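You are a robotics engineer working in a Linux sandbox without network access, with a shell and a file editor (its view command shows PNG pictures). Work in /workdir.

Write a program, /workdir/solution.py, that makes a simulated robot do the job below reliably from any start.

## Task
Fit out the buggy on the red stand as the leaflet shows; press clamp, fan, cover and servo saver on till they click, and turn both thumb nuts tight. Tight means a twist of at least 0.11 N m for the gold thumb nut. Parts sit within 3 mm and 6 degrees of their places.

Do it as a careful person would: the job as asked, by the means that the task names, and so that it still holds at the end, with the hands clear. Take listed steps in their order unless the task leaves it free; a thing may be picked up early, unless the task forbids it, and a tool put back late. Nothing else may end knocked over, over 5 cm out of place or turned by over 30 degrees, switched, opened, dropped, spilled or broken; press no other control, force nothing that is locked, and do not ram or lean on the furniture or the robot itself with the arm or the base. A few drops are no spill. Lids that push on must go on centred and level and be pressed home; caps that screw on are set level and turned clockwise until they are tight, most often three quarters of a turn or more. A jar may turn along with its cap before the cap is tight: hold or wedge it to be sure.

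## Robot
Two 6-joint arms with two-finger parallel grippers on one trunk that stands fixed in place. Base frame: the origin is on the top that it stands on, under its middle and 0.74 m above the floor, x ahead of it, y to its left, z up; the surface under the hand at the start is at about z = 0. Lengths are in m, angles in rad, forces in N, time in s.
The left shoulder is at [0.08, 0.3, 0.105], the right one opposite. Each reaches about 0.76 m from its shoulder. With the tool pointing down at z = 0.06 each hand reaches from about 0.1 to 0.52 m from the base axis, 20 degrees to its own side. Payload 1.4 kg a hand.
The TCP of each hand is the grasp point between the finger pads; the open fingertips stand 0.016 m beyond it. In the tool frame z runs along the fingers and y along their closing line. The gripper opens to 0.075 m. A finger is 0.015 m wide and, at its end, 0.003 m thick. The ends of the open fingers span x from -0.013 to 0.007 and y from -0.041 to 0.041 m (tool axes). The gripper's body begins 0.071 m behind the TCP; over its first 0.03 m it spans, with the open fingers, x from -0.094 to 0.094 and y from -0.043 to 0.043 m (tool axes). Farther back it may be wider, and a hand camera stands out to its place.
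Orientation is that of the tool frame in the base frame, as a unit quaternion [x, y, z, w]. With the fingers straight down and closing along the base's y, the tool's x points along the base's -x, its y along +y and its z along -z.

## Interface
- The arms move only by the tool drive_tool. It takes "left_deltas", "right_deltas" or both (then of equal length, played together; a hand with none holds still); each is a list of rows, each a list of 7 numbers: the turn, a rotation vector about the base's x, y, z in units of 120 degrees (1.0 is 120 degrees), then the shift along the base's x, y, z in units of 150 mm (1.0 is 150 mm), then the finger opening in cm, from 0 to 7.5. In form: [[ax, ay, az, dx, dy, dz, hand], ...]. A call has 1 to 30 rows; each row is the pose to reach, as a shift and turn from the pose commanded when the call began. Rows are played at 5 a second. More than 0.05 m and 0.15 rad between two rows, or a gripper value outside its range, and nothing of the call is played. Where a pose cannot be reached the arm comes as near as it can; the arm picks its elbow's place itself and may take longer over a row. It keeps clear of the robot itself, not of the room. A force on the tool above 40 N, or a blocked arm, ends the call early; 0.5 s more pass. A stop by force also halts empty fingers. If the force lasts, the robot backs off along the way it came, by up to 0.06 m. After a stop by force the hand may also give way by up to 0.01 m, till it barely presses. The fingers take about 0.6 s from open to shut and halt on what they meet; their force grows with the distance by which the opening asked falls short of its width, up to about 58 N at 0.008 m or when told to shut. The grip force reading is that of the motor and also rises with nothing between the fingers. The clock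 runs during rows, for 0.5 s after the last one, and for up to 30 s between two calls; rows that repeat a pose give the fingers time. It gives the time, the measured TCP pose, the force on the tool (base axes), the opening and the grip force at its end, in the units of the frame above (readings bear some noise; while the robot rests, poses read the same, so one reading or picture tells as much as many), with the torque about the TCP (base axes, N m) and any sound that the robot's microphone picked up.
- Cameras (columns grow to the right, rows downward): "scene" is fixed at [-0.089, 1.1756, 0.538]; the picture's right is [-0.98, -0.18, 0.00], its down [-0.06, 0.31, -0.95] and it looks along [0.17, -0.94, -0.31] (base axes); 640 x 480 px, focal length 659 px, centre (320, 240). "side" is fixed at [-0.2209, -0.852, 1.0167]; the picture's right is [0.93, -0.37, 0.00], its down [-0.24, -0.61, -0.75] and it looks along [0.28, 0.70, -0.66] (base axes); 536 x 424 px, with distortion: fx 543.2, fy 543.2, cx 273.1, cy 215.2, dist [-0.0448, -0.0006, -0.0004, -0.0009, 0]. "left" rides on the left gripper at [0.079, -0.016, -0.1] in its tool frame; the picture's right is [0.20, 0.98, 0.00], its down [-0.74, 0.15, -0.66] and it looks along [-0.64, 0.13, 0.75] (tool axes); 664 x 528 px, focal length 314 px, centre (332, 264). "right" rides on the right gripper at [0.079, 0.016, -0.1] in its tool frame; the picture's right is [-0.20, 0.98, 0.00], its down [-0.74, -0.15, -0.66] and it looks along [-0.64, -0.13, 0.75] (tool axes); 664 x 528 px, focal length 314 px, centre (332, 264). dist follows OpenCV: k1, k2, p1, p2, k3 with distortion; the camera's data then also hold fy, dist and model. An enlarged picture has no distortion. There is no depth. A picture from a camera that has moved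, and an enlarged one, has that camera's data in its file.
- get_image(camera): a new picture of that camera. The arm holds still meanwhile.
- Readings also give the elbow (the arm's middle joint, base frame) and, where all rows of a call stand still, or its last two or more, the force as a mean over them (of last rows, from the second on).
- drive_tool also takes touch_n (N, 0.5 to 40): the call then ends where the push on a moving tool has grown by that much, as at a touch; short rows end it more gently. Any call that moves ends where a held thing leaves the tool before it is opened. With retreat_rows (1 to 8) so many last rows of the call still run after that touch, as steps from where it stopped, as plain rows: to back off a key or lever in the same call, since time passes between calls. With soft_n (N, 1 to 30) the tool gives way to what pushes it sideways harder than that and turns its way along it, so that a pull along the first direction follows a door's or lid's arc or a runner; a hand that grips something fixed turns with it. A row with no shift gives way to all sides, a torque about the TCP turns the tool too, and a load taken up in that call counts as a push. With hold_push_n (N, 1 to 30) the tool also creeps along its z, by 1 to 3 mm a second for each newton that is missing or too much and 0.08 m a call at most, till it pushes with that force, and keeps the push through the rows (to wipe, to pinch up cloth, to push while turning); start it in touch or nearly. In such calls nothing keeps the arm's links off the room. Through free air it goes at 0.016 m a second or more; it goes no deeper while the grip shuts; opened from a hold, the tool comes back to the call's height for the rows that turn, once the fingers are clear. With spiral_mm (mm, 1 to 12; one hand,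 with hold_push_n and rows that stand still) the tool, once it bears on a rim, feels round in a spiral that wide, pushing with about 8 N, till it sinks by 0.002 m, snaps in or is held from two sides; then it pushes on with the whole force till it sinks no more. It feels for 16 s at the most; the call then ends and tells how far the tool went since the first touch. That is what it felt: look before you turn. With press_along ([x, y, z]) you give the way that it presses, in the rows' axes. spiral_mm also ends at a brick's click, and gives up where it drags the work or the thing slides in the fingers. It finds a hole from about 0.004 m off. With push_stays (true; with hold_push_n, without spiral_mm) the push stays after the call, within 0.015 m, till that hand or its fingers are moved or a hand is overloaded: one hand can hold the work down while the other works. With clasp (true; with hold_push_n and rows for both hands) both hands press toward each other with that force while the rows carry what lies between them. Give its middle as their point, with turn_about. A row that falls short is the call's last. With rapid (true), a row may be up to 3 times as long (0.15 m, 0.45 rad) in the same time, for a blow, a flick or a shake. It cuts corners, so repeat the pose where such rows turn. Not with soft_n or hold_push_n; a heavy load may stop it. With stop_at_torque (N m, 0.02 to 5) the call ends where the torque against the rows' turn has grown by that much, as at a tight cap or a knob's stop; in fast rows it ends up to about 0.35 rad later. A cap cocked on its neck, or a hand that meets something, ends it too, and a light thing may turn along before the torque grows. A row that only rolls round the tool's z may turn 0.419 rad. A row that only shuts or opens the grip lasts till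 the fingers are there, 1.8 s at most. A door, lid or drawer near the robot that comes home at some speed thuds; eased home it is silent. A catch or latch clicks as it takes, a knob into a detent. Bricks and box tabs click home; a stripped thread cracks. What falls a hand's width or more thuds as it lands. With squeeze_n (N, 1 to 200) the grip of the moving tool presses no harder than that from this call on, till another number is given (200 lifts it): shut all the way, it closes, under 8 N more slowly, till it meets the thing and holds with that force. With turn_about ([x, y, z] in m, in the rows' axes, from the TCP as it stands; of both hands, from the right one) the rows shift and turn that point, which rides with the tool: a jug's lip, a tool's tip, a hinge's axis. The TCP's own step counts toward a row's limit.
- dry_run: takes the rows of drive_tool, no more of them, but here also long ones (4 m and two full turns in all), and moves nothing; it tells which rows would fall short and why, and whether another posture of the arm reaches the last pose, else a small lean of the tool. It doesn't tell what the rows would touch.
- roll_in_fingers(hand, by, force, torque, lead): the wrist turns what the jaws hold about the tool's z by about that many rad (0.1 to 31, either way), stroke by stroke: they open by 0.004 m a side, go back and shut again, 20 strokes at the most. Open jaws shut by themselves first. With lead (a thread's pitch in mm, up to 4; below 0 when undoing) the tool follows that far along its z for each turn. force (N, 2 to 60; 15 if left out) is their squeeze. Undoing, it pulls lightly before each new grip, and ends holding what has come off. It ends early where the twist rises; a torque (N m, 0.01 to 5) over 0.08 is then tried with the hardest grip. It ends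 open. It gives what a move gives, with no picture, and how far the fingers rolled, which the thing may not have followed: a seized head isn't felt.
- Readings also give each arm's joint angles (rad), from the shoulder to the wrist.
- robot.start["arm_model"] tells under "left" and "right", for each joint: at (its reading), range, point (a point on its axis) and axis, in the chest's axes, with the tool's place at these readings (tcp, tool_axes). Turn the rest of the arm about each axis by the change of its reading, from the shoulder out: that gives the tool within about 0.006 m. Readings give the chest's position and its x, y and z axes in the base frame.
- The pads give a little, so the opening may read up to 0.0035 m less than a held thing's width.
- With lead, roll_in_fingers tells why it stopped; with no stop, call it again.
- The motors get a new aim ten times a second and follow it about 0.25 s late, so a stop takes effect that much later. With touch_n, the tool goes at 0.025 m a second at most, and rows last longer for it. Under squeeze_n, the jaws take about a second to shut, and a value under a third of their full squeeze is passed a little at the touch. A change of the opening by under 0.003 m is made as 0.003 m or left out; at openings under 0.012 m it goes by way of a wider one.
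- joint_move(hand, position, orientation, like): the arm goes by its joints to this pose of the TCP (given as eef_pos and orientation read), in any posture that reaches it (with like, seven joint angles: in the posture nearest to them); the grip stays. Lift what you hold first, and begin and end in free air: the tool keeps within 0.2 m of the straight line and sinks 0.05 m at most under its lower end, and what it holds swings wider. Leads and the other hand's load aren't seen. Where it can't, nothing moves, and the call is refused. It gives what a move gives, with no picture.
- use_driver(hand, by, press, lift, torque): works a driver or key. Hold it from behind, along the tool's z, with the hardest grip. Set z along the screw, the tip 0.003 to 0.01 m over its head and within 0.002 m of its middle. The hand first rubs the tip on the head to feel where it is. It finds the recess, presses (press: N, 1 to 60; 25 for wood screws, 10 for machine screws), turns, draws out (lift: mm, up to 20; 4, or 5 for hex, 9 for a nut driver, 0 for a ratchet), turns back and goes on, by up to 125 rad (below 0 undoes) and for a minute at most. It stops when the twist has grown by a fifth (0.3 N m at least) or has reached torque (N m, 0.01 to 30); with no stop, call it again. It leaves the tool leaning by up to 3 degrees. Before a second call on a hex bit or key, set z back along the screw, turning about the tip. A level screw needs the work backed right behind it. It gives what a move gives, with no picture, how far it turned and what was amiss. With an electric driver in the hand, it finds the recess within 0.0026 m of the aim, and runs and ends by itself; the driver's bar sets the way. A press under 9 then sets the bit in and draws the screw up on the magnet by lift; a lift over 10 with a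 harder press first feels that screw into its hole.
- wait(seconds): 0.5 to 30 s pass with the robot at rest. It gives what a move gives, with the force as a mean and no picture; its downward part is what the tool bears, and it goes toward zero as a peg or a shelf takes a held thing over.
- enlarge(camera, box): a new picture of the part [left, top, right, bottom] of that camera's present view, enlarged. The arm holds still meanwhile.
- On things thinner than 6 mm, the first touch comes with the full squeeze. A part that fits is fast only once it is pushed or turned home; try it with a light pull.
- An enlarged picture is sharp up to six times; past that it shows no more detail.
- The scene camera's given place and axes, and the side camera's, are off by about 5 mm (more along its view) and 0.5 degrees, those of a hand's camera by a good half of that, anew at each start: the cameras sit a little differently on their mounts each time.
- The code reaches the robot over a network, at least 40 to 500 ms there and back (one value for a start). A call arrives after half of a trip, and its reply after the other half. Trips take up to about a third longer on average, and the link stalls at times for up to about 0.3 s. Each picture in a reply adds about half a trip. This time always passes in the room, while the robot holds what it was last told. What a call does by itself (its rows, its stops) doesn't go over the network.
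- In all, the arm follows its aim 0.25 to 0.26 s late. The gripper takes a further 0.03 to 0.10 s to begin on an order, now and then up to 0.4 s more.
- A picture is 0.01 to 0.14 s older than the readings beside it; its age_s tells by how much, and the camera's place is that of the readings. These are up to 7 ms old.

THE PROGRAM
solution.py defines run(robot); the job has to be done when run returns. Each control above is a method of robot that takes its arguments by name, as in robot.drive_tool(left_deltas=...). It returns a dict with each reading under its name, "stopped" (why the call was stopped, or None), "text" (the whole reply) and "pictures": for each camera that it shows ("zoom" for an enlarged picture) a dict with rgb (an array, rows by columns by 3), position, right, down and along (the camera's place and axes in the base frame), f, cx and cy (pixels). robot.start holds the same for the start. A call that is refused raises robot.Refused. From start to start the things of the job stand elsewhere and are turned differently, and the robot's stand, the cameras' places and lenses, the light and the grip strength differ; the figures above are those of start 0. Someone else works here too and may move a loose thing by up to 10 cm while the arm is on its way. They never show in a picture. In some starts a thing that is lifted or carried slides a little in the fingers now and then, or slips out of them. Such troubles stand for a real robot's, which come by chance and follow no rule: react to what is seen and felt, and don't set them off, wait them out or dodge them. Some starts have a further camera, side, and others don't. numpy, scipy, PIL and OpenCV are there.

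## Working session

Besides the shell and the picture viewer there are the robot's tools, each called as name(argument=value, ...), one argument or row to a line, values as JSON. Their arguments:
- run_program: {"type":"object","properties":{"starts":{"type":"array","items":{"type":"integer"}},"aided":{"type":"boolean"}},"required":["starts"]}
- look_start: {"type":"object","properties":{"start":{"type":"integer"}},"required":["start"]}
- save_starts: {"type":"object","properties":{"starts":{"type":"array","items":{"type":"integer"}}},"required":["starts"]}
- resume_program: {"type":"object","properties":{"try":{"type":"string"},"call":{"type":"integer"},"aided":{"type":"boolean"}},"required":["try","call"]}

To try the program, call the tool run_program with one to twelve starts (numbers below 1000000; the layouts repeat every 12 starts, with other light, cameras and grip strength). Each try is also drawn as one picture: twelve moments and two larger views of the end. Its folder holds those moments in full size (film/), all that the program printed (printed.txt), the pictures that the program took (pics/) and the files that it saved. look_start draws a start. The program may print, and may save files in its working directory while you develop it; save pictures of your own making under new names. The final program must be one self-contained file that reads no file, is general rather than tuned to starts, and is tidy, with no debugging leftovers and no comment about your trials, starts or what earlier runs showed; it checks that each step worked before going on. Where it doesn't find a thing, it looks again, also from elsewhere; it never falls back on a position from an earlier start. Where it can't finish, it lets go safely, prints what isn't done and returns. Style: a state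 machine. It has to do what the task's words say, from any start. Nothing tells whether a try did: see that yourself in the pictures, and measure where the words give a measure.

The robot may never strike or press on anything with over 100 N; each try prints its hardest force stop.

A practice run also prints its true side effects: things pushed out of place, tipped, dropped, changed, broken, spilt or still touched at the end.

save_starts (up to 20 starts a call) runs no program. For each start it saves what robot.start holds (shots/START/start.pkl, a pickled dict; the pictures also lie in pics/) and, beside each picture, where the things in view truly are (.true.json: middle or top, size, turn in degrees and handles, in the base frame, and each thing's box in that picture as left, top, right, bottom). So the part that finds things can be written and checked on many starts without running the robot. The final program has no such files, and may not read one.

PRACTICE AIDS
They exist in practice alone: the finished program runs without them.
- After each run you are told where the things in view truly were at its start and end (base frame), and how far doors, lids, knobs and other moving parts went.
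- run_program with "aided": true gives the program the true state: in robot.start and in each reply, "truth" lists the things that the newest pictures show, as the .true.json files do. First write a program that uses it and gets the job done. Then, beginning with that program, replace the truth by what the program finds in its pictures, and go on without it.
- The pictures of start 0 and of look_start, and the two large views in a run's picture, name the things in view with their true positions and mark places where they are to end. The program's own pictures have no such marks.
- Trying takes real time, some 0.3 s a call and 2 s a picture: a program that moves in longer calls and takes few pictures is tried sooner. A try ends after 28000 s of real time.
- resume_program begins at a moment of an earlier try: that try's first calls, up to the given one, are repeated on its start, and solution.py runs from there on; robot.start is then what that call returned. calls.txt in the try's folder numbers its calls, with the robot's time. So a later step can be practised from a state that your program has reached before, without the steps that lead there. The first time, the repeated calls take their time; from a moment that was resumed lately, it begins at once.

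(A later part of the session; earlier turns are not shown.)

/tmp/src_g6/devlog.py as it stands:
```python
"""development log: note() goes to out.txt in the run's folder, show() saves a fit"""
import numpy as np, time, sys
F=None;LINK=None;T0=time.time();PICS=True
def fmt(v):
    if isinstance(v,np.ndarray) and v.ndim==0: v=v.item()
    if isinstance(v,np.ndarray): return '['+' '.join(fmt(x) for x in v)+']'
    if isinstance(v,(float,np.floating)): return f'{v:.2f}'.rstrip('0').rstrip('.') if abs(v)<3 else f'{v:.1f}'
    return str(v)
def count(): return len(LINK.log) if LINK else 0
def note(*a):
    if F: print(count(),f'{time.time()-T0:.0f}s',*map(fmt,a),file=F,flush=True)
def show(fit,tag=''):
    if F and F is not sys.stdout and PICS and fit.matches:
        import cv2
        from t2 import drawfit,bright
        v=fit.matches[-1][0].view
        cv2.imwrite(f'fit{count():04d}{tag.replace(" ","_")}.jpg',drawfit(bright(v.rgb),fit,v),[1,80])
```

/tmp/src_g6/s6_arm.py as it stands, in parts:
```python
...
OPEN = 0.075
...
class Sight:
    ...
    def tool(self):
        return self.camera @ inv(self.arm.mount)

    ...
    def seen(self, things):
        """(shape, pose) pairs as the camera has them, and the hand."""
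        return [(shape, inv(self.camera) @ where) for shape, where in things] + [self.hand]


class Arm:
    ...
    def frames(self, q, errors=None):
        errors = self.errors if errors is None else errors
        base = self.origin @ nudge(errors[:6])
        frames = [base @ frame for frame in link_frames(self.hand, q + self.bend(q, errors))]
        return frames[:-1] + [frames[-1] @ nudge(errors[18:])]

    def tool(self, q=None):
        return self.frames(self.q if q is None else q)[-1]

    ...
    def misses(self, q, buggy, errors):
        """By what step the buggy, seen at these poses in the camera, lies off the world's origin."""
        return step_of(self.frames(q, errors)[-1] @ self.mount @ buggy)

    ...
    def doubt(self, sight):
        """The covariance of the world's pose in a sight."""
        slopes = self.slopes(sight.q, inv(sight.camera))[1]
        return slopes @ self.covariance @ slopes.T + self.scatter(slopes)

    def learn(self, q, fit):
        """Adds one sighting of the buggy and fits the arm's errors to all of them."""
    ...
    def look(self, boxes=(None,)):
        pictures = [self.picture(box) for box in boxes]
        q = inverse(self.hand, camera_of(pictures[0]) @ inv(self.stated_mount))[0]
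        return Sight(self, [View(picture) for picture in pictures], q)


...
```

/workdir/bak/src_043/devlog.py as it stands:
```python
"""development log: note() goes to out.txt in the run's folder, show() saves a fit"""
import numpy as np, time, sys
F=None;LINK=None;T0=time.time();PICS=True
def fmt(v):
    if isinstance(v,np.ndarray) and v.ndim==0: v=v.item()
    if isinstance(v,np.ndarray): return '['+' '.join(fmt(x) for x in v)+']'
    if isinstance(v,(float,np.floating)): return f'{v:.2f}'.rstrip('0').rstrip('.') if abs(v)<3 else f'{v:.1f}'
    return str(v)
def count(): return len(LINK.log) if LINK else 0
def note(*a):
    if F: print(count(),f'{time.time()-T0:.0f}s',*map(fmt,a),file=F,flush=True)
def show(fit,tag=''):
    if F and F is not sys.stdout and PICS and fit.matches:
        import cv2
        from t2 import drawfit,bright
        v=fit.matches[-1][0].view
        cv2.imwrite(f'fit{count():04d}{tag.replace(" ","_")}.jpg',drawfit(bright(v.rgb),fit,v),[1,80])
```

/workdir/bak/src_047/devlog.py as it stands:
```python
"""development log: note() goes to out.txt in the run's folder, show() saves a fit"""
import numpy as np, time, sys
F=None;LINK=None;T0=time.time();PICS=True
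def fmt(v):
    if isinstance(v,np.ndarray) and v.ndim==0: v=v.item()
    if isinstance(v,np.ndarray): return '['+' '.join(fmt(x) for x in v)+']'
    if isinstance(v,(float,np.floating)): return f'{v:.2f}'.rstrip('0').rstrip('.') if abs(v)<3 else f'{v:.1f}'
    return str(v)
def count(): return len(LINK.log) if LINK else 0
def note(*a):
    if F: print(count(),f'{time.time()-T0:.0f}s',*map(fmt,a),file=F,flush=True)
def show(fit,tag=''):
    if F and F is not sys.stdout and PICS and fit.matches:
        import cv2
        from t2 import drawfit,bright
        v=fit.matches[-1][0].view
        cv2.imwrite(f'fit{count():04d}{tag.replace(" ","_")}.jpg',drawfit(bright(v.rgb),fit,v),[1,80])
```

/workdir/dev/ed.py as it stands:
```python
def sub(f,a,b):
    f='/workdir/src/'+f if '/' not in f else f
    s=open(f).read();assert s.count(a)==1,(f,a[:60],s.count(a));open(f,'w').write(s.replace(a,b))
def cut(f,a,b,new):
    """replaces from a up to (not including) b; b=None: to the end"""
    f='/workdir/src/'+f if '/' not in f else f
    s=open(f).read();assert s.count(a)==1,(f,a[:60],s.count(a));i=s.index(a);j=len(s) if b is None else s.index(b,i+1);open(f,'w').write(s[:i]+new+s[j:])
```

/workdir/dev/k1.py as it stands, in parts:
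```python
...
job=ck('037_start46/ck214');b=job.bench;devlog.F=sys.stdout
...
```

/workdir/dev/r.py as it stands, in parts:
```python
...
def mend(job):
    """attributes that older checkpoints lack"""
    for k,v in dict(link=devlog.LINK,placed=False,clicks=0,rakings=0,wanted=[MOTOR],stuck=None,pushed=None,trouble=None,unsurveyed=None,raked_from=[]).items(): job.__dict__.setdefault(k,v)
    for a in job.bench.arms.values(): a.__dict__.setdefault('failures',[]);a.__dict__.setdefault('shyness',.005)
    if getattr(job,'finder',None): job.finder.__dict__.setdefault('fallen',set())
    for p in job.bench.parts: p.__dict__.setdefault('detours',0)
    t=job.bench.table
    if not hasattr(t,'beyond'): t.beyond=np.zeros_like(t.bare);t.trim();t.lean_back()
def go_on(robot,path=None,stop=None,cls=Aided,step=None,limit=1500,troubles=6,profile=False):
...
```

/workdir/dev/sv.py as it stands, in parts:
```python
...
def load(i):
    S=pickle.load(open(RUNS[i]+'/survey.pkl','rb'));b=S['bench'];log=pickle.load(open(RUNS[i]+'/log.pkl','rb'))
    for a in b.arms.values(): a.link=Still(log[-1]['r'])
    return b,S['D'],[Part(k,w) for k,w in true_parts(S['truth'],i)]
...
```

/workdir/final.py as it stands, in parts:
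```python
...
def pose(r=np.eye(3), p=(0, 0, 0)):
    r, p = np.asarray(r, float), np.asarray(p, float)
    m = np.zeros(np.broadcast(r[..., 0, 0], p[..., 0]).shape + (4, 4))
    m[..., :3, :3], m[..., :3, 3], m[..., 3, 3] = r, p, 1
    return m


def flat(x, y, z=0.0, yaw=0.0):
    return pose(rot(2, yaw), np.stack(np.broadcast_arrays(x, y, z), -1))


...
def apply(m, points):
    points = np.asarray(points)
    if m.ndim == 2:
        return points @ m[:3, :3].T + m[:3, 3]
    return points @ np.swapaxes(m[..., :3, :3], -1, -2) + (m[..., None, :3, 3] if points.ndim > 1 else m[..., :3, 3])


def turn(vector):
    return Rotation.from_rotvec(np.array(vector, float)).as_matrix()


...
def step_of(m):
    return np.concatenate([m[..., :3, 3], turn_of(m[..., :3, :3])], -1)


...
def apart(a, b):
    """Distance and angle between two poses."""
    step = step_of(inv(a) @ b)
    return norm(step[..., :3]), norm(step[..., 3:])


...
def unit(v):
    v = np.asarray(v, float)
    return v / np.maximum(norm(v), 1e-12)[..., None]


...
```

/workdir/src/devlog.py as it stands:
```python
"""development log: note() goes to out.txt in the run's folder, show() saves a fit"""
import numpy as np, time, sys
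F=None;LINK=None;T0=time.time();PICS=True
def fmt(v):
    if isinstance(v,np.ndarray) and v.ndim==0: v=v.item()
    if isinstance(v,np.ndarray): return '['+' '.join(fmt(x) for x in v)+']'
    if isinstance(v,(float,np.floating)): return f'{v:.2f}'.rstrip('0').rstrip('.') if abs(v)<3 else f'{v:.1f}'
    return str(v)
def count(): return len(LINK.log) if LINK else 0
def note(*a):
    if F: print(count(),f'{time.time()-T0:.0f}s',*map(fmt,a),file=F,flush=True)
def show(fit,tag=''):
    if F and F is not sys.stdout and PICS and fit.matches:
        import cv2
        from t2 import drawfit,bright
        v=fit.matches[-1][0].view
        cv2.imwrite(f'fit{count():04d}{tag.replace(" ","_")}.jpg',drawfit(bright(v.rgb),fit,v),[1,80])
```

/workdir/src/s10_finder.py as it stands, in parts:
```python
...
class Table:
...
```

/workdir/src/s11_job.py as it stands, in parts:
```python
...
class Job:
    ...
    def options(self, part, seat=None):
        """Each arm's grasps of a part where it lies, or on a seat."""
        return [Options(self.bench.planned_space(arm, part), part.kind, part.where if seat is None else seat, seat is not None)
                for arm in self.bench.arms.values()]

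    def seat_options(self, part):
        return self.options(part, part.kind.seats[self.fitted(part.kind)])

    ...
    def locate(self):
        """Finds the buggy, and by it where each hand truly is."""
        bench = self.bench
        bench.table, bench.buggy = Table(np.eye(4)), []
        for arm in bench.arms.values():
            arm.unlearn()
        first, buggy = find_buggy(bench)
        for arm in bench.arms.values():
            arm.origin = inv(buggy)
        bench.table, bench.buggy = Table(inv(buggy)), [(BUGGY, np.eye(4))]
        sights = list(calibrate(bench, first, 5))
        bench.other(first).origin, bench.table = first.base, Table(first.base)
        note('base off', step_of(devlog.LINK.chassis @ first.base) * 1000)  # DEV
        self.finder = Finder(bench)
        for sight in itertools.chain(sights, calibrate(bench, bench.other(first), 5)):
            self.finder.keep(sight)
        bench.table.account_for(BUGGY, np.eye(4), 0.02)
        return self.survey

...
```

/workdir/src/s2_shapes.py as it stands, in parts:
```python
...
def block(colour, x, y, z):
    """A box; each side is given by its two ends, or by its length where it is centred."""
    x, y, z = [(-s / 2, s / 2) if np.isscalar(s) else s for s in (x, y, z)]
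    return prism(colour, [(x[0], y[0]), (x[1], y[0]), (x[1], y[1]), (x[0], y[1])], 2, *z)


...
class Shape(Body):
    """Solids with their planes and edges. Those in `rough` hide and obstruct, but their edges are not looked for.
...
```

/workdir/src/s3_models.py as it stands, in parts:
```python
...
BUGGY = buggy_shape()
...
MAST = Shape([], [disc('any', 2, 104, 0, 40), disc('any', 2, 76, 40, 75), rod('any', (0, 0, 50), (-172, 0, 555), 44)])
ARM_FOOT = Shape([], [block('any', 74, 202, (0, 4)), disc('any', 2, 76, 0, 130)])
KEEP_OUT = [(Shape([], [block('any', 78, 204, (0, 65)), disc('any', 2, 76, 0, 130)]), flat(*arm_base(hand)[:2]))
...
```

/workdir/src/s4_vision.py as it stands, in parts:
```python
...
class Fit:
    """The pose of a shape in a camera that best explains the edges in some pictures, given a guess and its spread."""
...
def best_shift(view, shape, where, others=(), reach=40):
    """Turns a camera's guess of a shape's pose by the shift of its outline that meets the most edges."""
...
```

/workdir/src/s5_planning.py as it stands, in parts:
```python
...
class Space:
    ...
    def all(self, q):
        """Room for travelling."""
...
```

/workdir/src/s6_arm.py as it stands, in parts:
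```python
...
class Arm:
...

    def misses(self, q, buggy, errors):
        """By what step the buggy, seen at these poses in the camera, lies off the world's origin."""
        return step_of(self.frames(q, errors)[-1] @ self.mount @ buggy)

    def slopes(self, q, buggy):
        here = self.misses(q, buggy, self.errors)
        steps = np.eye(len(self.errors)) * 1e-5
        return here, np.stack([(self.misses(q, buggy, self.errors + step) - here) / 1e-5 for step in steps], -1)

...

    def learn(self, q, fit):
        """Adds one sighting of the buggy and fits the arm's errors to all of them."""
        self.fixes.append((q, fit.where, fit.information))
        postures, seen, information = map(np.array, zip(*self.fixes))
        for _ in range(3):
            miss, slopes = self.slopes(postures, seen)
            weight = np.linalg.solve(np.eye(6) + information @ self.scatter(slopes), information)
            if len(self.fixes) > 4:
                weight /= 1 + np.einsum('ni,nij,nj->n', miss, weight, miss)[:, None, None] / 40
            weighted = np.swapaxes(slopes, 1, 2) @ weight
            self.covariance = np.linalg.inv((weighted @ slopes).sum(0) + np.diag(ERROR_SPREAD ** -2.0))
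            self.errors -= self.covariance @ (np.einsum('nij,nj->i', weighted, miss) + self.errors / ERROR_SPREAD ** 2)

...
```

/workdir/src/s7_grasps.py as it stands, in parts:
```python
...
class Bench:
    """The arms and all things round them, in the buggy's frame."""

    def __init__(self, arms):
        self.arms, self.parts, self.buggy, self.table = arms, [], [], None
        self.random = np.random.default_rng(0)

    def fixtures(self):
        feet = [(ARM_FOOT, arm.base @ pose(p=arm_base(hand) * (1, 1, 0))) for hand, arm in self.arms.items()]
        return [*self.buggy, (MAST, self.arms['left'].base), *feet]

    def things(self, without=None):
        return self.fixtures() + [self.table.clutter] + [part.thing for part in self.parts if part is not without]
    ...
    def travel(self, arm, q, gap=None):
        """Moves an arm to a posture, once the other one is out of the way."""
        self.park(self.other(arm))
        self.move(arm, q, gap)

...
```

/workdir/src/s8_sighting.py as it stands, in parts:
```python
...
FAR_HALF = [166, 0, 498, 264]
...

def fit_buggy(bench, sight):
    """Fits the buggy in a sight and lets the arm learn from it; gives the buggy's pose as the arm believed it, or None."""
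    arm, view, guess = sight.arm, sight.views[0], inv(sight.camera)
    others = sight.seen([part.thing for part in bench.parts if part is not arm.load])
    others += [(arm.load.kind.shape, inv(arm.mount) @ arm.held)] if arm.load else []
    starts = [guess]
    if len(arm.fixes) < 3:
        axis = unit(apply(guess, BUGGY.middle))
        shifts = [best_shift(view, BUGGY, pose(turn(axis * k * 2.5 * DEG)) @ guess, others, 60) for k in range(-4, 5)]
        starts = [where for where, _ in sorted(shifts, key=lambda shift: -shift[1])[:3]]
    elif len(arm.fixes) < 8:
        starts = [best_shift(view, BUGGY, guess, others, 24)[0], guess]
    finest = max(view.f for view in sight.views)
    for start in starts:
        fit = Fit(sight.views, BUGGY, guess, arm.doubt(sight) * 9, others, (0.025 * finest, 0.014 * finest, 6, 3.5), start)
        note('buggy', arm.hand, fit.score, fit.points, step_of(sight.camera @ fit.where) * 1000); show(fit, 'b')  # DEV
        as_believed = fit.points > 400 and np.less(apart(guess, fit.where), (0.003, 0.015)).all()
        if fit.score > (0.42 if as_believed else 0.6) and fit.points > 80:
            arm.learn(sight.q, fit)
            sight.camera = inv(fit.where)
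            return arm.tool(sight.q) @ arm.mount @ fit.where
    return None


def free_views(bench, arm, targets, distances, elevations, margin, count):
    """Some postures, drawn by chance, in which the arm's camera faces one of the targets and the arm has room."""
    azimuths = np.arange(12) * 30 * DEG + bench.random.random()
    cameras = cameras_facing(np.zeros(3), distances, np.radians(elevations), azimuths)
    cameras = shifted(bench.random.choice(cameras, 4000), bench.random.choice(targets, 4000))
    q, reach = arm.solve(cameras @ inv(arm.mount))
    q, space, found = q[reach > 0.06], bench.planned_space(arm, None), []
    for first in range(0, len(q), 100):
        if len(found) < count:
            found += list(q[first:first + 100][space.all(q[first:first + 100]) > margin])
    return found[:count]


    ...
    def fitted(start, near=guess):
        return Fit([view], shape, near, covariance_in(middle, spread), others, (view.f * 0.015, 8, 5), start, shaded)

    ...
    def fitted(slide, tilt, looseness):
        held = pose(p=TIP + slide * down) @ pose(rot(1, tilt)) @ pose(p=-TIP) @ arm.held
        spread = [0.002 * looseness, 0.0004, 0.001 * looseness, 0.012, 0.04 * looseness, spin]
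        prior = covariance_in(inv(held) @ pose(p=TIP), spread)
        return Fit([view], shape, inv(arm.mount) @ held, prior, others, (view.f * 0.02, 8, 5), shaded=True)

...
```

```bash
cd /workdir && grep -l "left the tool" runs/*/printed.txt | grep -v "04[456]" | tr '\n' ' '; echo; for f in $(grep -l "left the tool" runs/0{37,38,40,47}*/out.txt); do echo "== $f"; grep -B40 "TROUBLE.*left the tool" $f | grep "MOVE\|lifted\|TROUBLE\|load \|^--" | tail -5 | cut -c1-120; grep -A60 "TROUBLE.*left the tool" $f | grep -m2 "identified\|truth\|missing" | cut -c1-110; done
```

```text
runs/043_start81/printed.txt runs/043_start82/printed.txt runs/043_start84/printed.txt runs/043_start86/printed.txt runs/047_start87/printed.txt runs/047_start89/printed.txt runs/047_start95/printed.txt 
== runs/038_start50/out.txt
365 729s MOVE strap left 0.85 12.0 > 3.8 12.0 [-5.5 208.3 3.0] [141.0 0 0] tip [0 -13.0 7.1] w 11.5
376 739s TROUBLE the fingers did not close on the strap as they should
381 757s MOVE strap left 1.81 12.0 > 3.8 12.0 [-5.5 208.3 3.0] [141.0 0 0] tip [0 -13.0 7.1] w 11.5
391 770s lifted 10.7 [0.8 0.9 -2.9] [0.8 -4.1 -5.1]
393 782s TROUBLE the left arm stopped: stopped in row 30 (left hand): the held thing left the tool; the commanded pose i
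397 791s identified 0.47 strap
400 797s identified 0.29 fan
== runs/040_start57/out.txt
408 1443s lifted 44.8 [-0.6 -0.2 -1.3] [0.87 -0.21 1.81]
412 1452s load cover 0.85 589 [-0.12 -0.1 6.2] [0.24 -3.6 0.04]
415 1454s load cover 0.85 580 [0.07 -0.06 -0.08] [0.24 -0.29 0.29]
437 1500s MOVE servo left 0 0 > 0 0 seat 0 tip [0 0 18.0] w 20.0
448 1508s TROUBLE the left arm stopped: stopped in row 5 (left hand): the held thing left the tool; the commanded pose i
452 1520s identified 0.58 servo
455 1529s    truth servo at [-200.0 110.0 21.0] yaw -61.0 tilt 0 | error [-0.82 0.14 -0.37] 0.14
== runs/040_start59/out.txt
315 1407s load strap 0.97 359 [0.13 0.01 0.29] [0.06 0.22 0.12]
324 1440s MOVE strap left 1.58 36.0 > 10.7 36.0 [58.5 169.0 3.0] [-21.9 21.9 0] tip [0 0 9.2] w 11.5
331 1449s lifted 11.2 [-1.6 0.4 -1.5] [0.49 0.17 -0.19]
335 1496s load strap 0.91 170 [-0.88 0.14 0.23] [-0.24 -0.65 0.28]
343 1560s TROUBLE the left arm stopped: stopped in row 14 (left hand): the held thing left the tool; the commanded pose 
347 1576s identified 0.93 strap
350 1593s identified 0.58 fan
== runs/040_start62/out.txt
168 1167s lifted 35.1 [-4.0 -1.7 -3.0] [0.86 0.25 1.5]
171 1171s load motor 0.86 569 [-1.4 0.02 -0.21] [-0.01 -0.74 0.21]
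174 1174s load motor 0.93 531 [-0.11 -0.04 0.13] [-0.04 -0.03 0.09]
191 1231s MOVE clamp right 1.32 0 > 0.31 0 [97.0 -218.3 12.9] 0 tip [-5.0 0 6.5] w 43.8
202 1242s TROUBLE the right arm stopped: stopped in row 6 (right hand): the held thing left the tool; the commanded pose
206 1261s identified 0.54 clamp
211 1281s    truth clamp at [98.0 -212.0 17.0] yaw -158.0 tilt 180 | error [-2.12 7.4 -0.23] -0.38
== runs/040_start66/out.txt
120 980s MOVE motor right 2.45 32.0 > 2.29 32.0 [-225.0 15.0 0] 0 tip [-10.0 2.65 13.8] w 36.0
130 996s TROUBLE the right arm stopped: stopped in row 6 (right hand): the held thing left the tool; the commanded pose 
136 1040s MOVE motor right 15.9 34.0 > 3.2 34.0 [-225.0 15.0 0] 0 tip [-10.0 2.65 13.8] w 36.0
145 1053s lifted 35.0 [0.4 -0.3 -2.7] [-0.97 -0.19 -7.0]
147 1059s TROUBLE the right arm stopped: stopped in row 9 (right hand): the held thing left the tool; the commanded pose
134 1010s identified 0.49 motor
138 1047s    truth motor at [304.0 -236.0 18.0] yaw -89.0 tilt 93 | error [-0.37 0.25 1.52] -0.41
== runs/047_start87/out.txt
437 1075s MOVE speed controller left 1.39 6.0 > 0.6 6.0 [-150.0 -60.0 0] 0 tip [0 11.0 9.0] w 34.0
448 1085s lifted 33.2 [0.1 -0.9 -1.5] [0.94 0.32 -0.85]
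450 1093s load speed controller 0.95 747 [0.21 -0.04 0.05] [0.08 -0.29 -0.31]
459 1100s MOVE speed controller left 0.1 6.0 > 0.32 6.0 seat 0 tip [0 0 9.0] w 34.0
466 1106s TROUBLE the left arm stopped: stopped in row 6 (left hand): the held thing left the tool; the commanded pose i
470 1111s identified 0.78 speed controller
473 1118s    truth speed controller at [-146.0 -59.0 12.0] yaw -38.0 tilt 0 | error [0.8 0.15 -0.95] -0.27
== runs/047_start89/out.txt
834 1862s MOVE strap left 0.64 12.0 > 3.4 12.0 [-46.5 185.4 3.0] [174.8 46.8 0] tip [0 0 7.1] w 11.5
840 1868s lifted 10.9 [-0.3 1.5 -1.8] [1.18 2.19 -4.1]
841 1869s load strap 0.95 400 [-1.06 -0.19 -0.54] [0.04 -0.07 0.47]
845 1878s load strap 0.96 412 [-0.01 -0.02 0.16] [0.06 -0.15 -0.17]
860 1902s TROUBLE the left arm stopped: stopped in row 17 (left hand): the held thing left the tool; the commanded pose 
864 1907s identified 0.91 strap
867 1915s identified 0.82 thumb nut
== runs/047_start95/out.txt
223 640s load thumb nut 0.63 290 [-2.06 -0.09 0.04] [0.21 0.24 0.13]
233 667s MOVE strap right 0.89 12.0 > 9.0 12.0 [20.9 -192.3 3.0] [136.2 36.5 0] tip [0 13.0 7.1] w 11.5
239 675s lifted 11.1 [0.3 0.3 -2.1] [-0.63 -0.14 -2.15]
240 676s load strap 0.96 397 [-1.01 0.03 -0.26] [0.09 -0.21 -0.13]
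242 690s TROUBLE the right arm stopped: stopped in row 16 (right hand): the held thing left the tool; the commanded pose
246 696s identified 0.9 strap
249 742s    truth strap at [109.0 -258.0 7.0] yaw 120.0 tilt 0 | error [0.23 0.49 -0.65] 0.67
```

```bash
cd /workdir && python - <<'E'
import sys;sys.path.insert(0,'dev')
from ed import *
# foot
sub('s3_models.py',"ARM_FOOT = Shape([], [block('any', 74, 202, (0, 4)),","ARM_FOOT = Shape([], [block('any', 74, 202, (0, 40)),")
# buggy pose
sub('s7_grasps.py','''    """The arms and all things round them, in the buggy's frame."""

    def __init__(self, arms):
        self.arms, self.parts, self.buggy, self.table = arms, [], [], None''','''    """The arms and all things round them, in the frame that the buggy has at first."""

    def __init__(self, arms):
        self.arms, self.parts, self.buggy, self.table = arms, [], None, None''')
sub('s7_grasps.py','''        return [*self.buggy, (MAST, self.arms['left'].base), *feet]
''','''        return [(BUGGY, self.buggy)] * (self.buggy is not None) + [(MAST, self.arms['left'].base), *feet]

    def shift_buggy(self, where):
        """Takes the buggy, with what has been fitted to it, to be elsewhere."""
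        shift, self.buggy = where @ inv(self.buggy), where
        for part in self.parts:
            if part.seat is not None:
                part.where, part.seat = shift @ part.where, shift @ part.seat
''')
sub('s6_arm.py','''    def learn(self, q, fit):
        """Adds one sighting of the buggy and fits the arm's errors to all of them."""
        self.fixes.append((q, fit.where, fit.information))''','''    def learn(self, q, world, information):
        """Adds one sighting of the world's pose and fits the arm's errors to all of them."""
        self.fixes.append((q, world, information))''')
sub('s6_arm.py','''    def misses(self, q, buggy, errors):
        """By what step the buggy, seen at these poses in the camera, lies off the world's origin."""
        return step_of(self.frames(q, errors)[-1] @ self.mount @ buggy)

    def slopes(self, q, buggy):
        here = self.misses(q, buggy, self.errors)
        steps = np.eye(len(self.errors)) * 1e-5
        return here, np.stack([(self.misses(q, buggy, self.errors + step) - here) / 1e-5 for step in steps], -1)''','''    def misses(self, q, world, errors):
        """By what step the world, seen at these poses in the camera, lies off where the arm has it."""
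        return step_of(self.frames(q, errors)[-1] @ self.mount @ world)

    def slopes(self, q, world):
        here = self.misses(q, world, self.errors)
        steps = np.eye(len(self.errors)) * 1e-5
        return here, np.stack([(self.misses(q, world, self.errors + step) - here) / 1e-5 for step in steps], -1)''')
cut('s8_sighting.py','def fit_buggy(','def free_views(','''def likely_poses(view, guess, others):
    """The poses of the buggy that suit a picture best, of those within a wide search round a guess."""
    axis = unit(apply(guess, BUGGY.middle))
    shifts = [best_shift(view, BUGGY, pose(turn(axis * k * 2.5 * DEG)) @ guess, others, 60) for k in range(-4, 5)]
    return [where for where, _ in sorted(shifts, key=lambda shift: -shift[1])[:3]]


def buggy_fit(sight, guess, prior, others, start):
    finest = max(view.f for view in sight.views)
    return Fit(sight.views, BUGGY, guess, prior, others, (0.025 * finest, 0.014 * finest, 6, 3.5), start)


def fit_buggy(bench, sight):
    """Fits the buggy in a sight and lets the arm learn from it; gives the world's pose as the arm believed it, or None."""
    arm, view, guess = sight.arm, sight.views[0], inv(sight.camera) @ bench.buggy
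    others = sight.seen([part.thing for part in bench.parts if part is not arm.load])
    others += [(arm.load.kind.shape, inv(arm.mount) @ arm.held)] if arm.load else []
    starts = [guess]
    if len(arm.fixes) < 3:
        starts = likely_poses(view, guess, others)
    elif len(arm.fixes) < 8:
        starts = [best_shift(view, BUGGY, guess, others, 24)[0], guess]
    for start in starts:
        fit = buggy_fit(sight, guess, arm.doubt(sight) * 9, others, start)
        note('buggy', arm.hand, fit.score, fit.points, step_of(sight.camera @ fit.where @ inv(bench.buggy)) * 1000); show(fit, 'b')  # DEV
        as_believed = fit.points > 400 and np.less(apart(guess, fit.where), (0.003, 0.015)).all()
        if fit.score > (0.42 if as_believed else 0.6) and fit.points > 80:
            world = fit.where @ inv(bench.buggy)
            arm.learn(sight.q, world, fit.information)
            sight.camera = inv(world)
            return arm.tool(sight.q) @ arm.mount @ world
    return None


def follow_buggy(bench, arm):
    """Looks from above how the buggy sits on its stand, in case it has been shoved."""
    for q in free_views(bench, arm, [Z * 0.05], [0.24, 0.28], [65, 80], 0.05, 3):
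        bench.travel(arm, q, OPEN)
        sight = arm.look([None, FAR_HALF])
        guess, others = inv(sight.camera) @ bench.buggy, [sight.hand]
        starts = [start for yaw in (0, -15, 15) for start in likely_poses(sight.views[0], guess @ flat(0, 0, 0, yaw * DEG), others)]
        fits = [buggy_fit(sight, guess, [0.02, 0.02, 0.005, 0.05, 0.05, 0.2], others, start) for start in starts]
        fit = max(fits, key=lambda fit: fit.score)
        note('follow', [round(fit.score, 2) for fit in fits], step_of(sight.camera @ fit.where) * 1000)  # DEV
        if fit.score > 0.5:
            if np.greater(apart(guess, fit.where), (0.003, 0.015)).any():
                bench.shift_buggy(sight.camera @ fit.where)
            return


''')
sub('s11_job.py',"Table(np.eye(4)), []","Table(np.eye(4)), None")
sub('s11_job.py',"Table(inv(buggy)), [(BUGGY, np.eye(4))]","Table(inv(buggy)), np.eye(4)")
sub('s11_job.py',"self.options(part, part.kind.seats[self.fitted(part.kind)])","self.options(part, self.bench.buggy @ part.kind.seats[self.fitted(part.kind)])")
sub('dev/r.py',"    t=job.bench.table\n","    if isinstance(job.bench.buggy,list): job.bench.buggy=np.eye(4)\n    t=job.bench.table\n")
E
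grep -n "buggy" dev/g1.py dev/g6.py dev/x.py dev/tum.py dev/h5.py dev/dry.py dev/k1.py | cut -c1-200; grep -n "class Fit" -A62 src/s4_vision.py
```

```text
dev/g1.py:23:    b=Bench(A);b.buggy=[(BUGGY,np.eye(4))];b.table=pickle.load(open(f,'rb'));b.table.lean_back()
292:class Fit:
293-    """The pose of a shape in a camera that best explains the edges in some pictures, given a guess and its spread."""
294-
295-    def __init__(self, views, shape, guess, spread, others=(), reaches=(10, 5, 3), start=None, shaded=False):
296-        prior = np.diag(1 / np.square(spread)) if np.ndim(spread) == 1 else np.linalg.inv(spread)
297-        self.where = guess if start is None else start
298-        self.information, self.score, self.points, self.matches = np.zeros((6, 6)), 0.0, 0, []
299-        finest = max(v.f for v in views)
300-        for reach in reaches:
301-            found = []
302-            for view in views:
303-                outline = Outline(view, shape, self.where, others)
304-                if len(outline.points):
305-                    span = max(3.0, reach * view.f / finest)
306-                    step = max(1.0, span / 14)
307-                    found.append((outline, span, *outline.candidates(int(span / step) + 1, step, shaded)))
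308-            if not found:
309-                self.score = 0.0
310-                return
311-            for narrow in (0.6, 0.4, 0.25, 0.2):
312-                self.refine(found, narrow, guess, prior)
313-
314-    def refine(self, found, narrow, guess, prior):
315-        information, pull, self.matches, good, total = np.zeros((6, 6)), np.zeros(6), [], 0.0, 0.0
316-        for outline, span, strength, offset in found:
317-            width = max(0.8, narrow * span)
318-            miss = offset - outline.offsets(self.where)[:, None]
319-            value = strength ** 2 * np.exp(-0.5 * (miss / width) ** 2)
320-            best = value.argmax(1)[:, None]
321-            weight, miss = np.take_along_axis(value, best, 1)[:, 0], np.take_along_axis(miss, best, 1)[:, 0]
322-            slopes = outline.slopes(self.where)
323-            share = weight * min(1.0, outline.spacing / 12) / (1.2 * width) ** 2
324-            information += slopes.T @ (slopes * share[:, None])
325-            pull += slopes.T @ (share * miss)
326-            counts = np.where(outline.plain, 0.2, 1.0) * outline.spacing / outline.view.f
327-            good += (counts * np.minimum(1, weight / 0.25)).sum()
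328-            total += counts.sum()
329-            self.matches.append((outline, miss, weight))
330-        step = np.linalg.solve(information + prior, pull - prior @ step_of(inv(guess) @ self.where))
331-        self.where = self.where @ nudge(step)
332-        self.information, self.score = information, good / total
333-        self.points = sum(len(outline.points) for outline, *_ in found)
334-
335-
336-def best_shift(view, shape, where, others=(), reach=40):
337-    """Turns a camera's guess of a shape's pose by the shift of its outline that meets the most edges."""
338-    outline = Outline(view, shape, where, others, 300)
339-    use = ~outline.plain
340-    if use.sum() < 12:
341-        return where, 0.0
342-    step = max(1.0, reach / 24)
343-    n = int(reach / step)
344-    shifts = np.stack(np.meshgrid(*[np.arange(-n, n + 1) * step] * 2), -1).reshape(-1, 2)
345-    smooth = cv2.GaussianBlur(features(view.rgb), (0, 0), 0.7 * step)
346-    slope = np.dstack([cv2.Sobel(smooth, cv2.CV_32F, 1, 0), cv2.Sobel(smooth, cv2.CV_32F, 0, 1)]) * step / 4
347-    at = np.rint(outline.pixels[use, None] + shifts).astype(int)
348-    inside = view.inside(at)
349-    at = np.clip(at, 0, view.size - 1)
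350-    expected = unit(outline.contrast[use] * (0.6, 1.5, 1.5)) * (1, 1.5, 1.5)
351-    pattern = np.float32(np.hstack([expected * outline.across[use, :1], expected * outline.across[use, 1:]]))
352-    value = np.einsum('ijk,ik->ij', slope[at[..., 1], at[..., 0]], pattern)
353-    score = (value / (np.abs(value) + 0.12) * inside).mean(0)
354-    middle = outline.pixels[use].mean(0)
```

```bash
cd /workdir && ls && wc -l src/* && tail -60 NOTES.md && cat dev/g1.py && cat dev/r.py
```

```text
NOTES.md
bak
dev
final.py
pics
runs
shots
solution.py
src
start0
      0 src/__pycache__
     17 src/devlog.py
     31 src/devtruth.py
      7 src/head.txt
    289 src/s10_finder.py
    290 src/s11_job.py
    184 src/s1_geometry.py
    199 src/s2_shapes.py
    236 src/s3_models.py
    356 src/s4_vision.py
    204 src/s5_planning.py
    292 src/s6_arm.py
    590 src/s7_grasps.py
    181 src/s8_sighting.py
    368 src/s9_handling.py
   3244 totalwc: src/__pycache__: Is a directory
```

```bash
cd /workdir && cat src/s11_job.py
```

```text
from s10_finder import *  # DEV
import devlog  # DEV

# ----------------------------------------------------------------------------------------------------------------------
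# The job, as a state machine: each state is a method that returns the next one
# ----------------------------------------------------------------------------------------------------------------------
STEPS = [(kind, seat) for kind in KIT for seat in kind.seats]
MOST_SETBACKS, MOST_CALLS, MOST_RAKINGS, HARD_RAKING = 10, 2600, 8, 15
MISHAPS = (Trouble, ArithmeticError, LookupError, ValueError)


class Job:
    def __init__(self, link):
        self.link, self.bench = link, Bench({hand: Arm(link, hand) for hand in HANDS})
        self.step, self.setbacks, self.rakings, self.clicks = 0, 0, 0, 0
        self.finder, self.rounds, self.wanted, self.raked_from, self.placed = None, 0, [MOTOR], [], False
        self.part, self.hand, self.holds, self.stuck, self.pushed, self.trouble, self.unsurveyed = [None] * 7

    def run(self, state):
        while state:
            state = self.attempt(state)

    def attempt(self, state):
        try:
            return state()
        except MISHAPS as trouble:
            note('TROUBLE', trouble if isinstance(trouble, Trouble) else __import__('traceback').format_exc())  # DEV
            self.link.tell(f'setback, as {trouble}')
            self.trouble, self.setbacks = trouble, self.setbacks + 1
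            self.unsurveyed = state if state in (self.locate, self.survey) else None
            return self.recover if self.setbacks <= MOST_SETBACKS and self.link.calls < MOST_CALLS else self.give_up

    def loose(self, kind):
        return [part for part in self.bench.parts if part.kind is kind and part.seat is None]

    def fitted(self, kind):
        return sum(part.kind is kind and part.seat is not None for part in self.bench.parts)

    def options(self, part, seat=None):
        """Each arm's grasps of a part where it lies, or on a seat."""
        return [Options(self.bench.planned_space(arm, part), part.kind, part.where if seat is None else seat, seat is not None)
                for arm in self.bench.arms.values()]

    def seat_options(self, part):
        return self.options(part, self.bench.buggy @ part.kind.seats[self.fitted(part.kind)])

    # Getting to know the bench

    def locate(self):
        """Finds the buggy, and by it where each hand truly is."""
        bench = self.bench
        bench.table, bench.buggy = Table(np.eye(4)), None
        for arm in bench.arms.values():
            arm.unlearn()
        first, buggy = find_buggy(bench)
        for arm in bench.arms.values():
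            arm.origin = inv(buggy)
        bench.table, bench.buggy = Table(inv(buggy)), np.eye(4)
        sights = list(calibrate(bench, first, 5))
        bench.other(first).origin, bench.table = first.base, Table(first.base)
        note('base off', step_of(devlog.LINK.chassis @ first.base) * 1000)  # DEV
        self.finder = Finder(bench)
        for sight in itertools.chain(sights, calibrate(bench, bench.other(first), 5)):
            self.finder.keep(sight)
        bench.table.account_for(BUGGY, np.eye(4), 0.02)
        return self.survey

    def survey(self):
        """Looks all over the table."""
        for _ in range(16):
            if not self.finder.explore(60):
                break
        self.finder.trim()
        return self.search

    def search(self):
        """Follows up what the pictures suggest, and takes more of them while parts are missing."""
        self.finder.follow_up(max(0.35 - 0.04 * self.rounds, 0.15), 1 + self.rounds // 2, max(PROOF - 0.04 * self.rounds, 0.18))
        note('missing', [kind.name for kind in self.finder.missing()])  # DEV
        if not set(self.finder.missing()) & set(KIT if self.rounds < 4 and self.step == 0 else self.wanted):
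            self.rounds = 0
            if not self.finder.missing():
                self.finder.forget()
            return self.choose
        self.rounds += 1
        if self.rounds > 10:
            self.trouble = Trouble('not all parts can be found')
            return self.give_up
        for _ in range(3):
            self.finder.explore(0, 1 + 0.8 * self.rounds)
        return self.search

    # Choosing what to do next

    def choose(self):
        """Goes for the next part of the leaflet. The nuts have to be within the fingers' reach while the strap is still loose."""
        if self.step == len(STEPS):
            return self.finish
        kind = STEPS[self.step][0]
        self.wanted = [NUT, STRAP] if kind is STRAP else [kind]
        if set(self.wanted) & set(self.finder.missing()):
            return self.search
        for part in sum(map(self.loose, self.wanted), [])[:None if kind is STRAP else 1]:
            self.part, self.hand, picks = part, None, self.options(part)
            bearable = WORST_HOLD + 4 * (len(part.rests) > 1) + 0.5 * len(self.raked_from)
            hard = min(cheapest(pick.costs, pick.hold)[0] for pick in picks) > bearable
            if hard and part.kind is not STRAP and not self.fitted(STRAP) and self.rakings < MOST_RAKINGS:
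                self.stuck, self.wanted = part, self.wanted + [STRAP]
                return self.free if self.loose(STRAP) else self.search
        move = next_move(self.bench, part, picks, self.seat_options(part))[1]
        if move is None:
            raise Trouble(f'there is no way to take the {kind.name}')
        return self.begin(part, move)

    def free(self):
        """Goes for the strap to rake a part into the open, or first for a neighbour that is in the way of that."""
        stuck, strap = self.stuck, self.loose(STRAP)[0]
        self.rakings += 1
        cost, move = rake_move(self.bench, stuck, self.raked_from, strap, self.options(strap))
        note('rake', stuck.kind.name, stuck.middle * 1000, cost)  # DEV
        if cost > HARD_RAKING:
            gaps = {part: distance_to([part.thing], apply(stuck.where, skin(stuck.kind)), 0.1).min()
                    for part in self.bench.parts if part.seat is None and part not in (stuck, strap)}
            for part in sorted((part for part in gaps if gaps[part] < 0.09), key=gaps.get):
                clearing_cost, clearing = staged_move(self.bench, part, first_holds(part, self.options(part)),
                                                      self.seat_options(part), [stuck.middle])
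                if clearing_cost < cost:
                    return self.begin(part, clearing)
        if move is None:
            self.rakings = MOST_RAKINGS
            return self.choose
        return self.begin(strap, move)

    def begin(self, part, move):
        self.part, self.holds, self.hand = part, move, Hand(self.bench, move[0].arm)
        part.detours = 0 if isinstance(move[1], Sweep) or move[1].seated else part.detours + 1
        first, last = self.holds  # DEV
        note('MOVE', part.kind.name, first.arm.hand, first.cost, np.arccos(min(1, -first.tool[2, 2])) / DEG, '>', last.cost, np.arccos(min(1, -last.tool[2, 2])) / DEG, 'seat' if getattr(last, 'seated', 0) else last.where[:3, 3] * 1000, getattr(last, 'shift', 0) * 1000, 'tip', apply(first.grasp, TIP) * 1000, 'w', first.width * 1000)  # DEV
        return self.take

    # Moving and fitting parts

    def take(self):
        self.hand.grab(self.part, self.holds[0])
        self.hand.lift(self.holds[0])
        goal = self.holds[1]
        return self.rake if isinstance(goal, Sweep) else self.seat if goal.seated else self.put_down

    def put_down(self):
        self.hand.put_down(self.holds[1])
        return self.follow if self.pushed else self.choose

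    def rake(self):
        sweep = self.holds[1]
        self.hand.go(shifted(sweep.tool, sweep.loaded_way[-1]))
        self.pushed, start = sweep.pushed, sweep.pushed.middle
        self.hand.rake(sweep)
        self.raked_from.append(start)
        return self.set_aside

    def set_aside(self):
        """Finds a free place for what the hand holds."""
        space, away = self.bench.planned_space(self.hand.arm, self.part), [self.pushed.middle] if self.pushed else []
        move = staged_move(self.bench, self.part, [(space, self.holds[0])], self.seat_options(self.part), away)[1]
        if move is None:
            raise Trouble(f'there is no free place for the {self.part.kind.name}')
        self.holds = move
        note('aside', move[1].cost, move[1].where[:3, 3] * 1000)  # DEV
        return self.put_down

    def follow(self):
        """Looks where a part has been pushed to."""
        part, self.pushed = self.pushed, None
        self.look_for(part)
        return self.choose

    def look_for(self, part):
        self.bench.parts.remove(part)
        self.finder.fallen.add(part.kind)
        self.finder.forget(part.middle)
        self.finder.inspect(part.kind, part.where)

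    def seat(self):
        self.clicks = self.link.clicks
        self.hand.seat(self.holds[1], self.setbacks < 3)
        return self.release

    def release(self):
        hold = self.holds[1]
        self.part.where, self.placed = hold.where, True
        self.hand.leave(hold.gap, hold.open_way)
        return self.tighten if self.part.kind is NUT else self.check

    def retake(self):
        """Takes hold again of a part that has not gone home."""
        hold = copy.copy(self.holds[1])
        hold.where, hold.grasp = self.part.where, shifted(hold.grasp, Z * self.part.kind.drop)
        hold.tool = hold.where @ hold.grasp
        self.holds = hold, self.holds[1]
        self.hand.grab(self.part, hold)
        if self.hand.comes_off():
            self.placed = False
            self.hand.lift(hold)
            return self.seat
        if self.part.kind.button is not None:
            self.hand.press(self.clicks)
        return self.release

    def tighten(self):
        arcs = {arm: turning_arc(self.bench.planned_space(arm, self.part), self.part.where) for arm in self.bench.arms.values()}
        arm = max(arcs, key=lambda arm: len(arcs[arm]) + 8 * (arm is self.hand.arm))
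        self.hand = Hand(self.bench, arm)
        if len(arcs[arm]) < 5 or not self.hand.tighten(arcs[arm]):
            raise Trouble('the thumb nut does not get tight')
        return self.check

    def check(self):
        """Looks whether the part lies on its seat; where it does not seem to, looks once more from elsewhere."""
        bench, arm, part, seat = self.bench, self.hand.arm, self.part, self.holds[1].where
        clicked = part.kind.button is not None and self.link.clicks > self.clicks
        for again in (False, True):
            for q in free_views(bench, arm, [part.middle], [0.16, 0.2], [50, 65], 0.03, 1) if again else ():
                bench.travel(arm, q, OPEN)
            sight = arm.look([None, zoom_on(arm, corners_round(part.kind, seat, 0.02))])
            fit_buggy(bench, sight)
            fit = fit_placed(bench, sight, part, seat)
            versus(part, part.where)  # DEV
            home = is_home(part.kind, part.where, seat)
            if clicked or home and fit.score > (0.5 if again else 0.7):
                part.where = part.where if home else seat
                return self.advance
        if fit.score < 0.4:
            raise Lost(f'the {part.kind.name} is not on its seat')
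        raise Trouble(f'the {part.kind.name} has not gone home')

    def advance(self):
        self.link.tell(f'the {self.part.kind.name} is fitted')
        self.part.seat, self.hand, self.part, self.placed = self.holds[1].where, None, None, False
        self.step, self.setbacks, self.rakings, self.raked_from = self.step + 1, 0, 0, []
        for arm in self.bench.arms.values():
            arm.take_heart()
        return self.choose

    # Setbacks and the end

    def recover(self):
        """Gets the hand clear, lays aside what it still holds, and looks anew for a part that is lost."""
        if self.unsurveyed:
            return self.unsurveyed
        hand, part = self.hand, self.part
        if hand:
            hand.arm.failures.append(hand.arm.tool())
            if hand.arm.load and hand.grips(self.holds[0]) and not self.placed:
                hand.back_off()
                return self.set_aside
            if hand.arm.load and not self.placed:
                part.where = resting(part.kind, hand.where)
            hand.let_go(self.holds[0].gap)
        if self.placed and not isinstance(self.trouble, Lost):
            return self.tighten if part.kind is NUT else self.retake
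        self.hand, self.part, self.placed = None, None, False
        if part:
            self.look_for(part)
        return self.follow if self.pushed else self.choose

    def give_up(self):
        """Tells what is not done, and lays down what is still in the hand."""
        self.link.tell(f'giving up, as {self.trouble}; not fitted: ' + ', '.join(kind.name for kind, _ in STEPS[self.step:]))
        if self.hand:
            with contextlib.suppress(*MISHAPS):
                if self.hand.arm.load and not self.placed:
                    self.hand.back_off()
                    self.set_aside()
                    self.hand.put_down(self.holds[1])
            with contextlib.suppress(*MISHAPS):
                self.hand.let_go(self.holds[0].gap)
        return self.finish

    def finish(self):
        for arm in self.bench.arms.values():
            with contextlib.suppress(*MISHAPS):
                self.bench.park(arm)
        self.link.tell(f'{self.step} of {len(STEPS)} parts are fitted')
        note('FINISHED')  # DEV
        return None


def run(robot):
    job = Job(Link(robot))
    job.run(job.locate)
```

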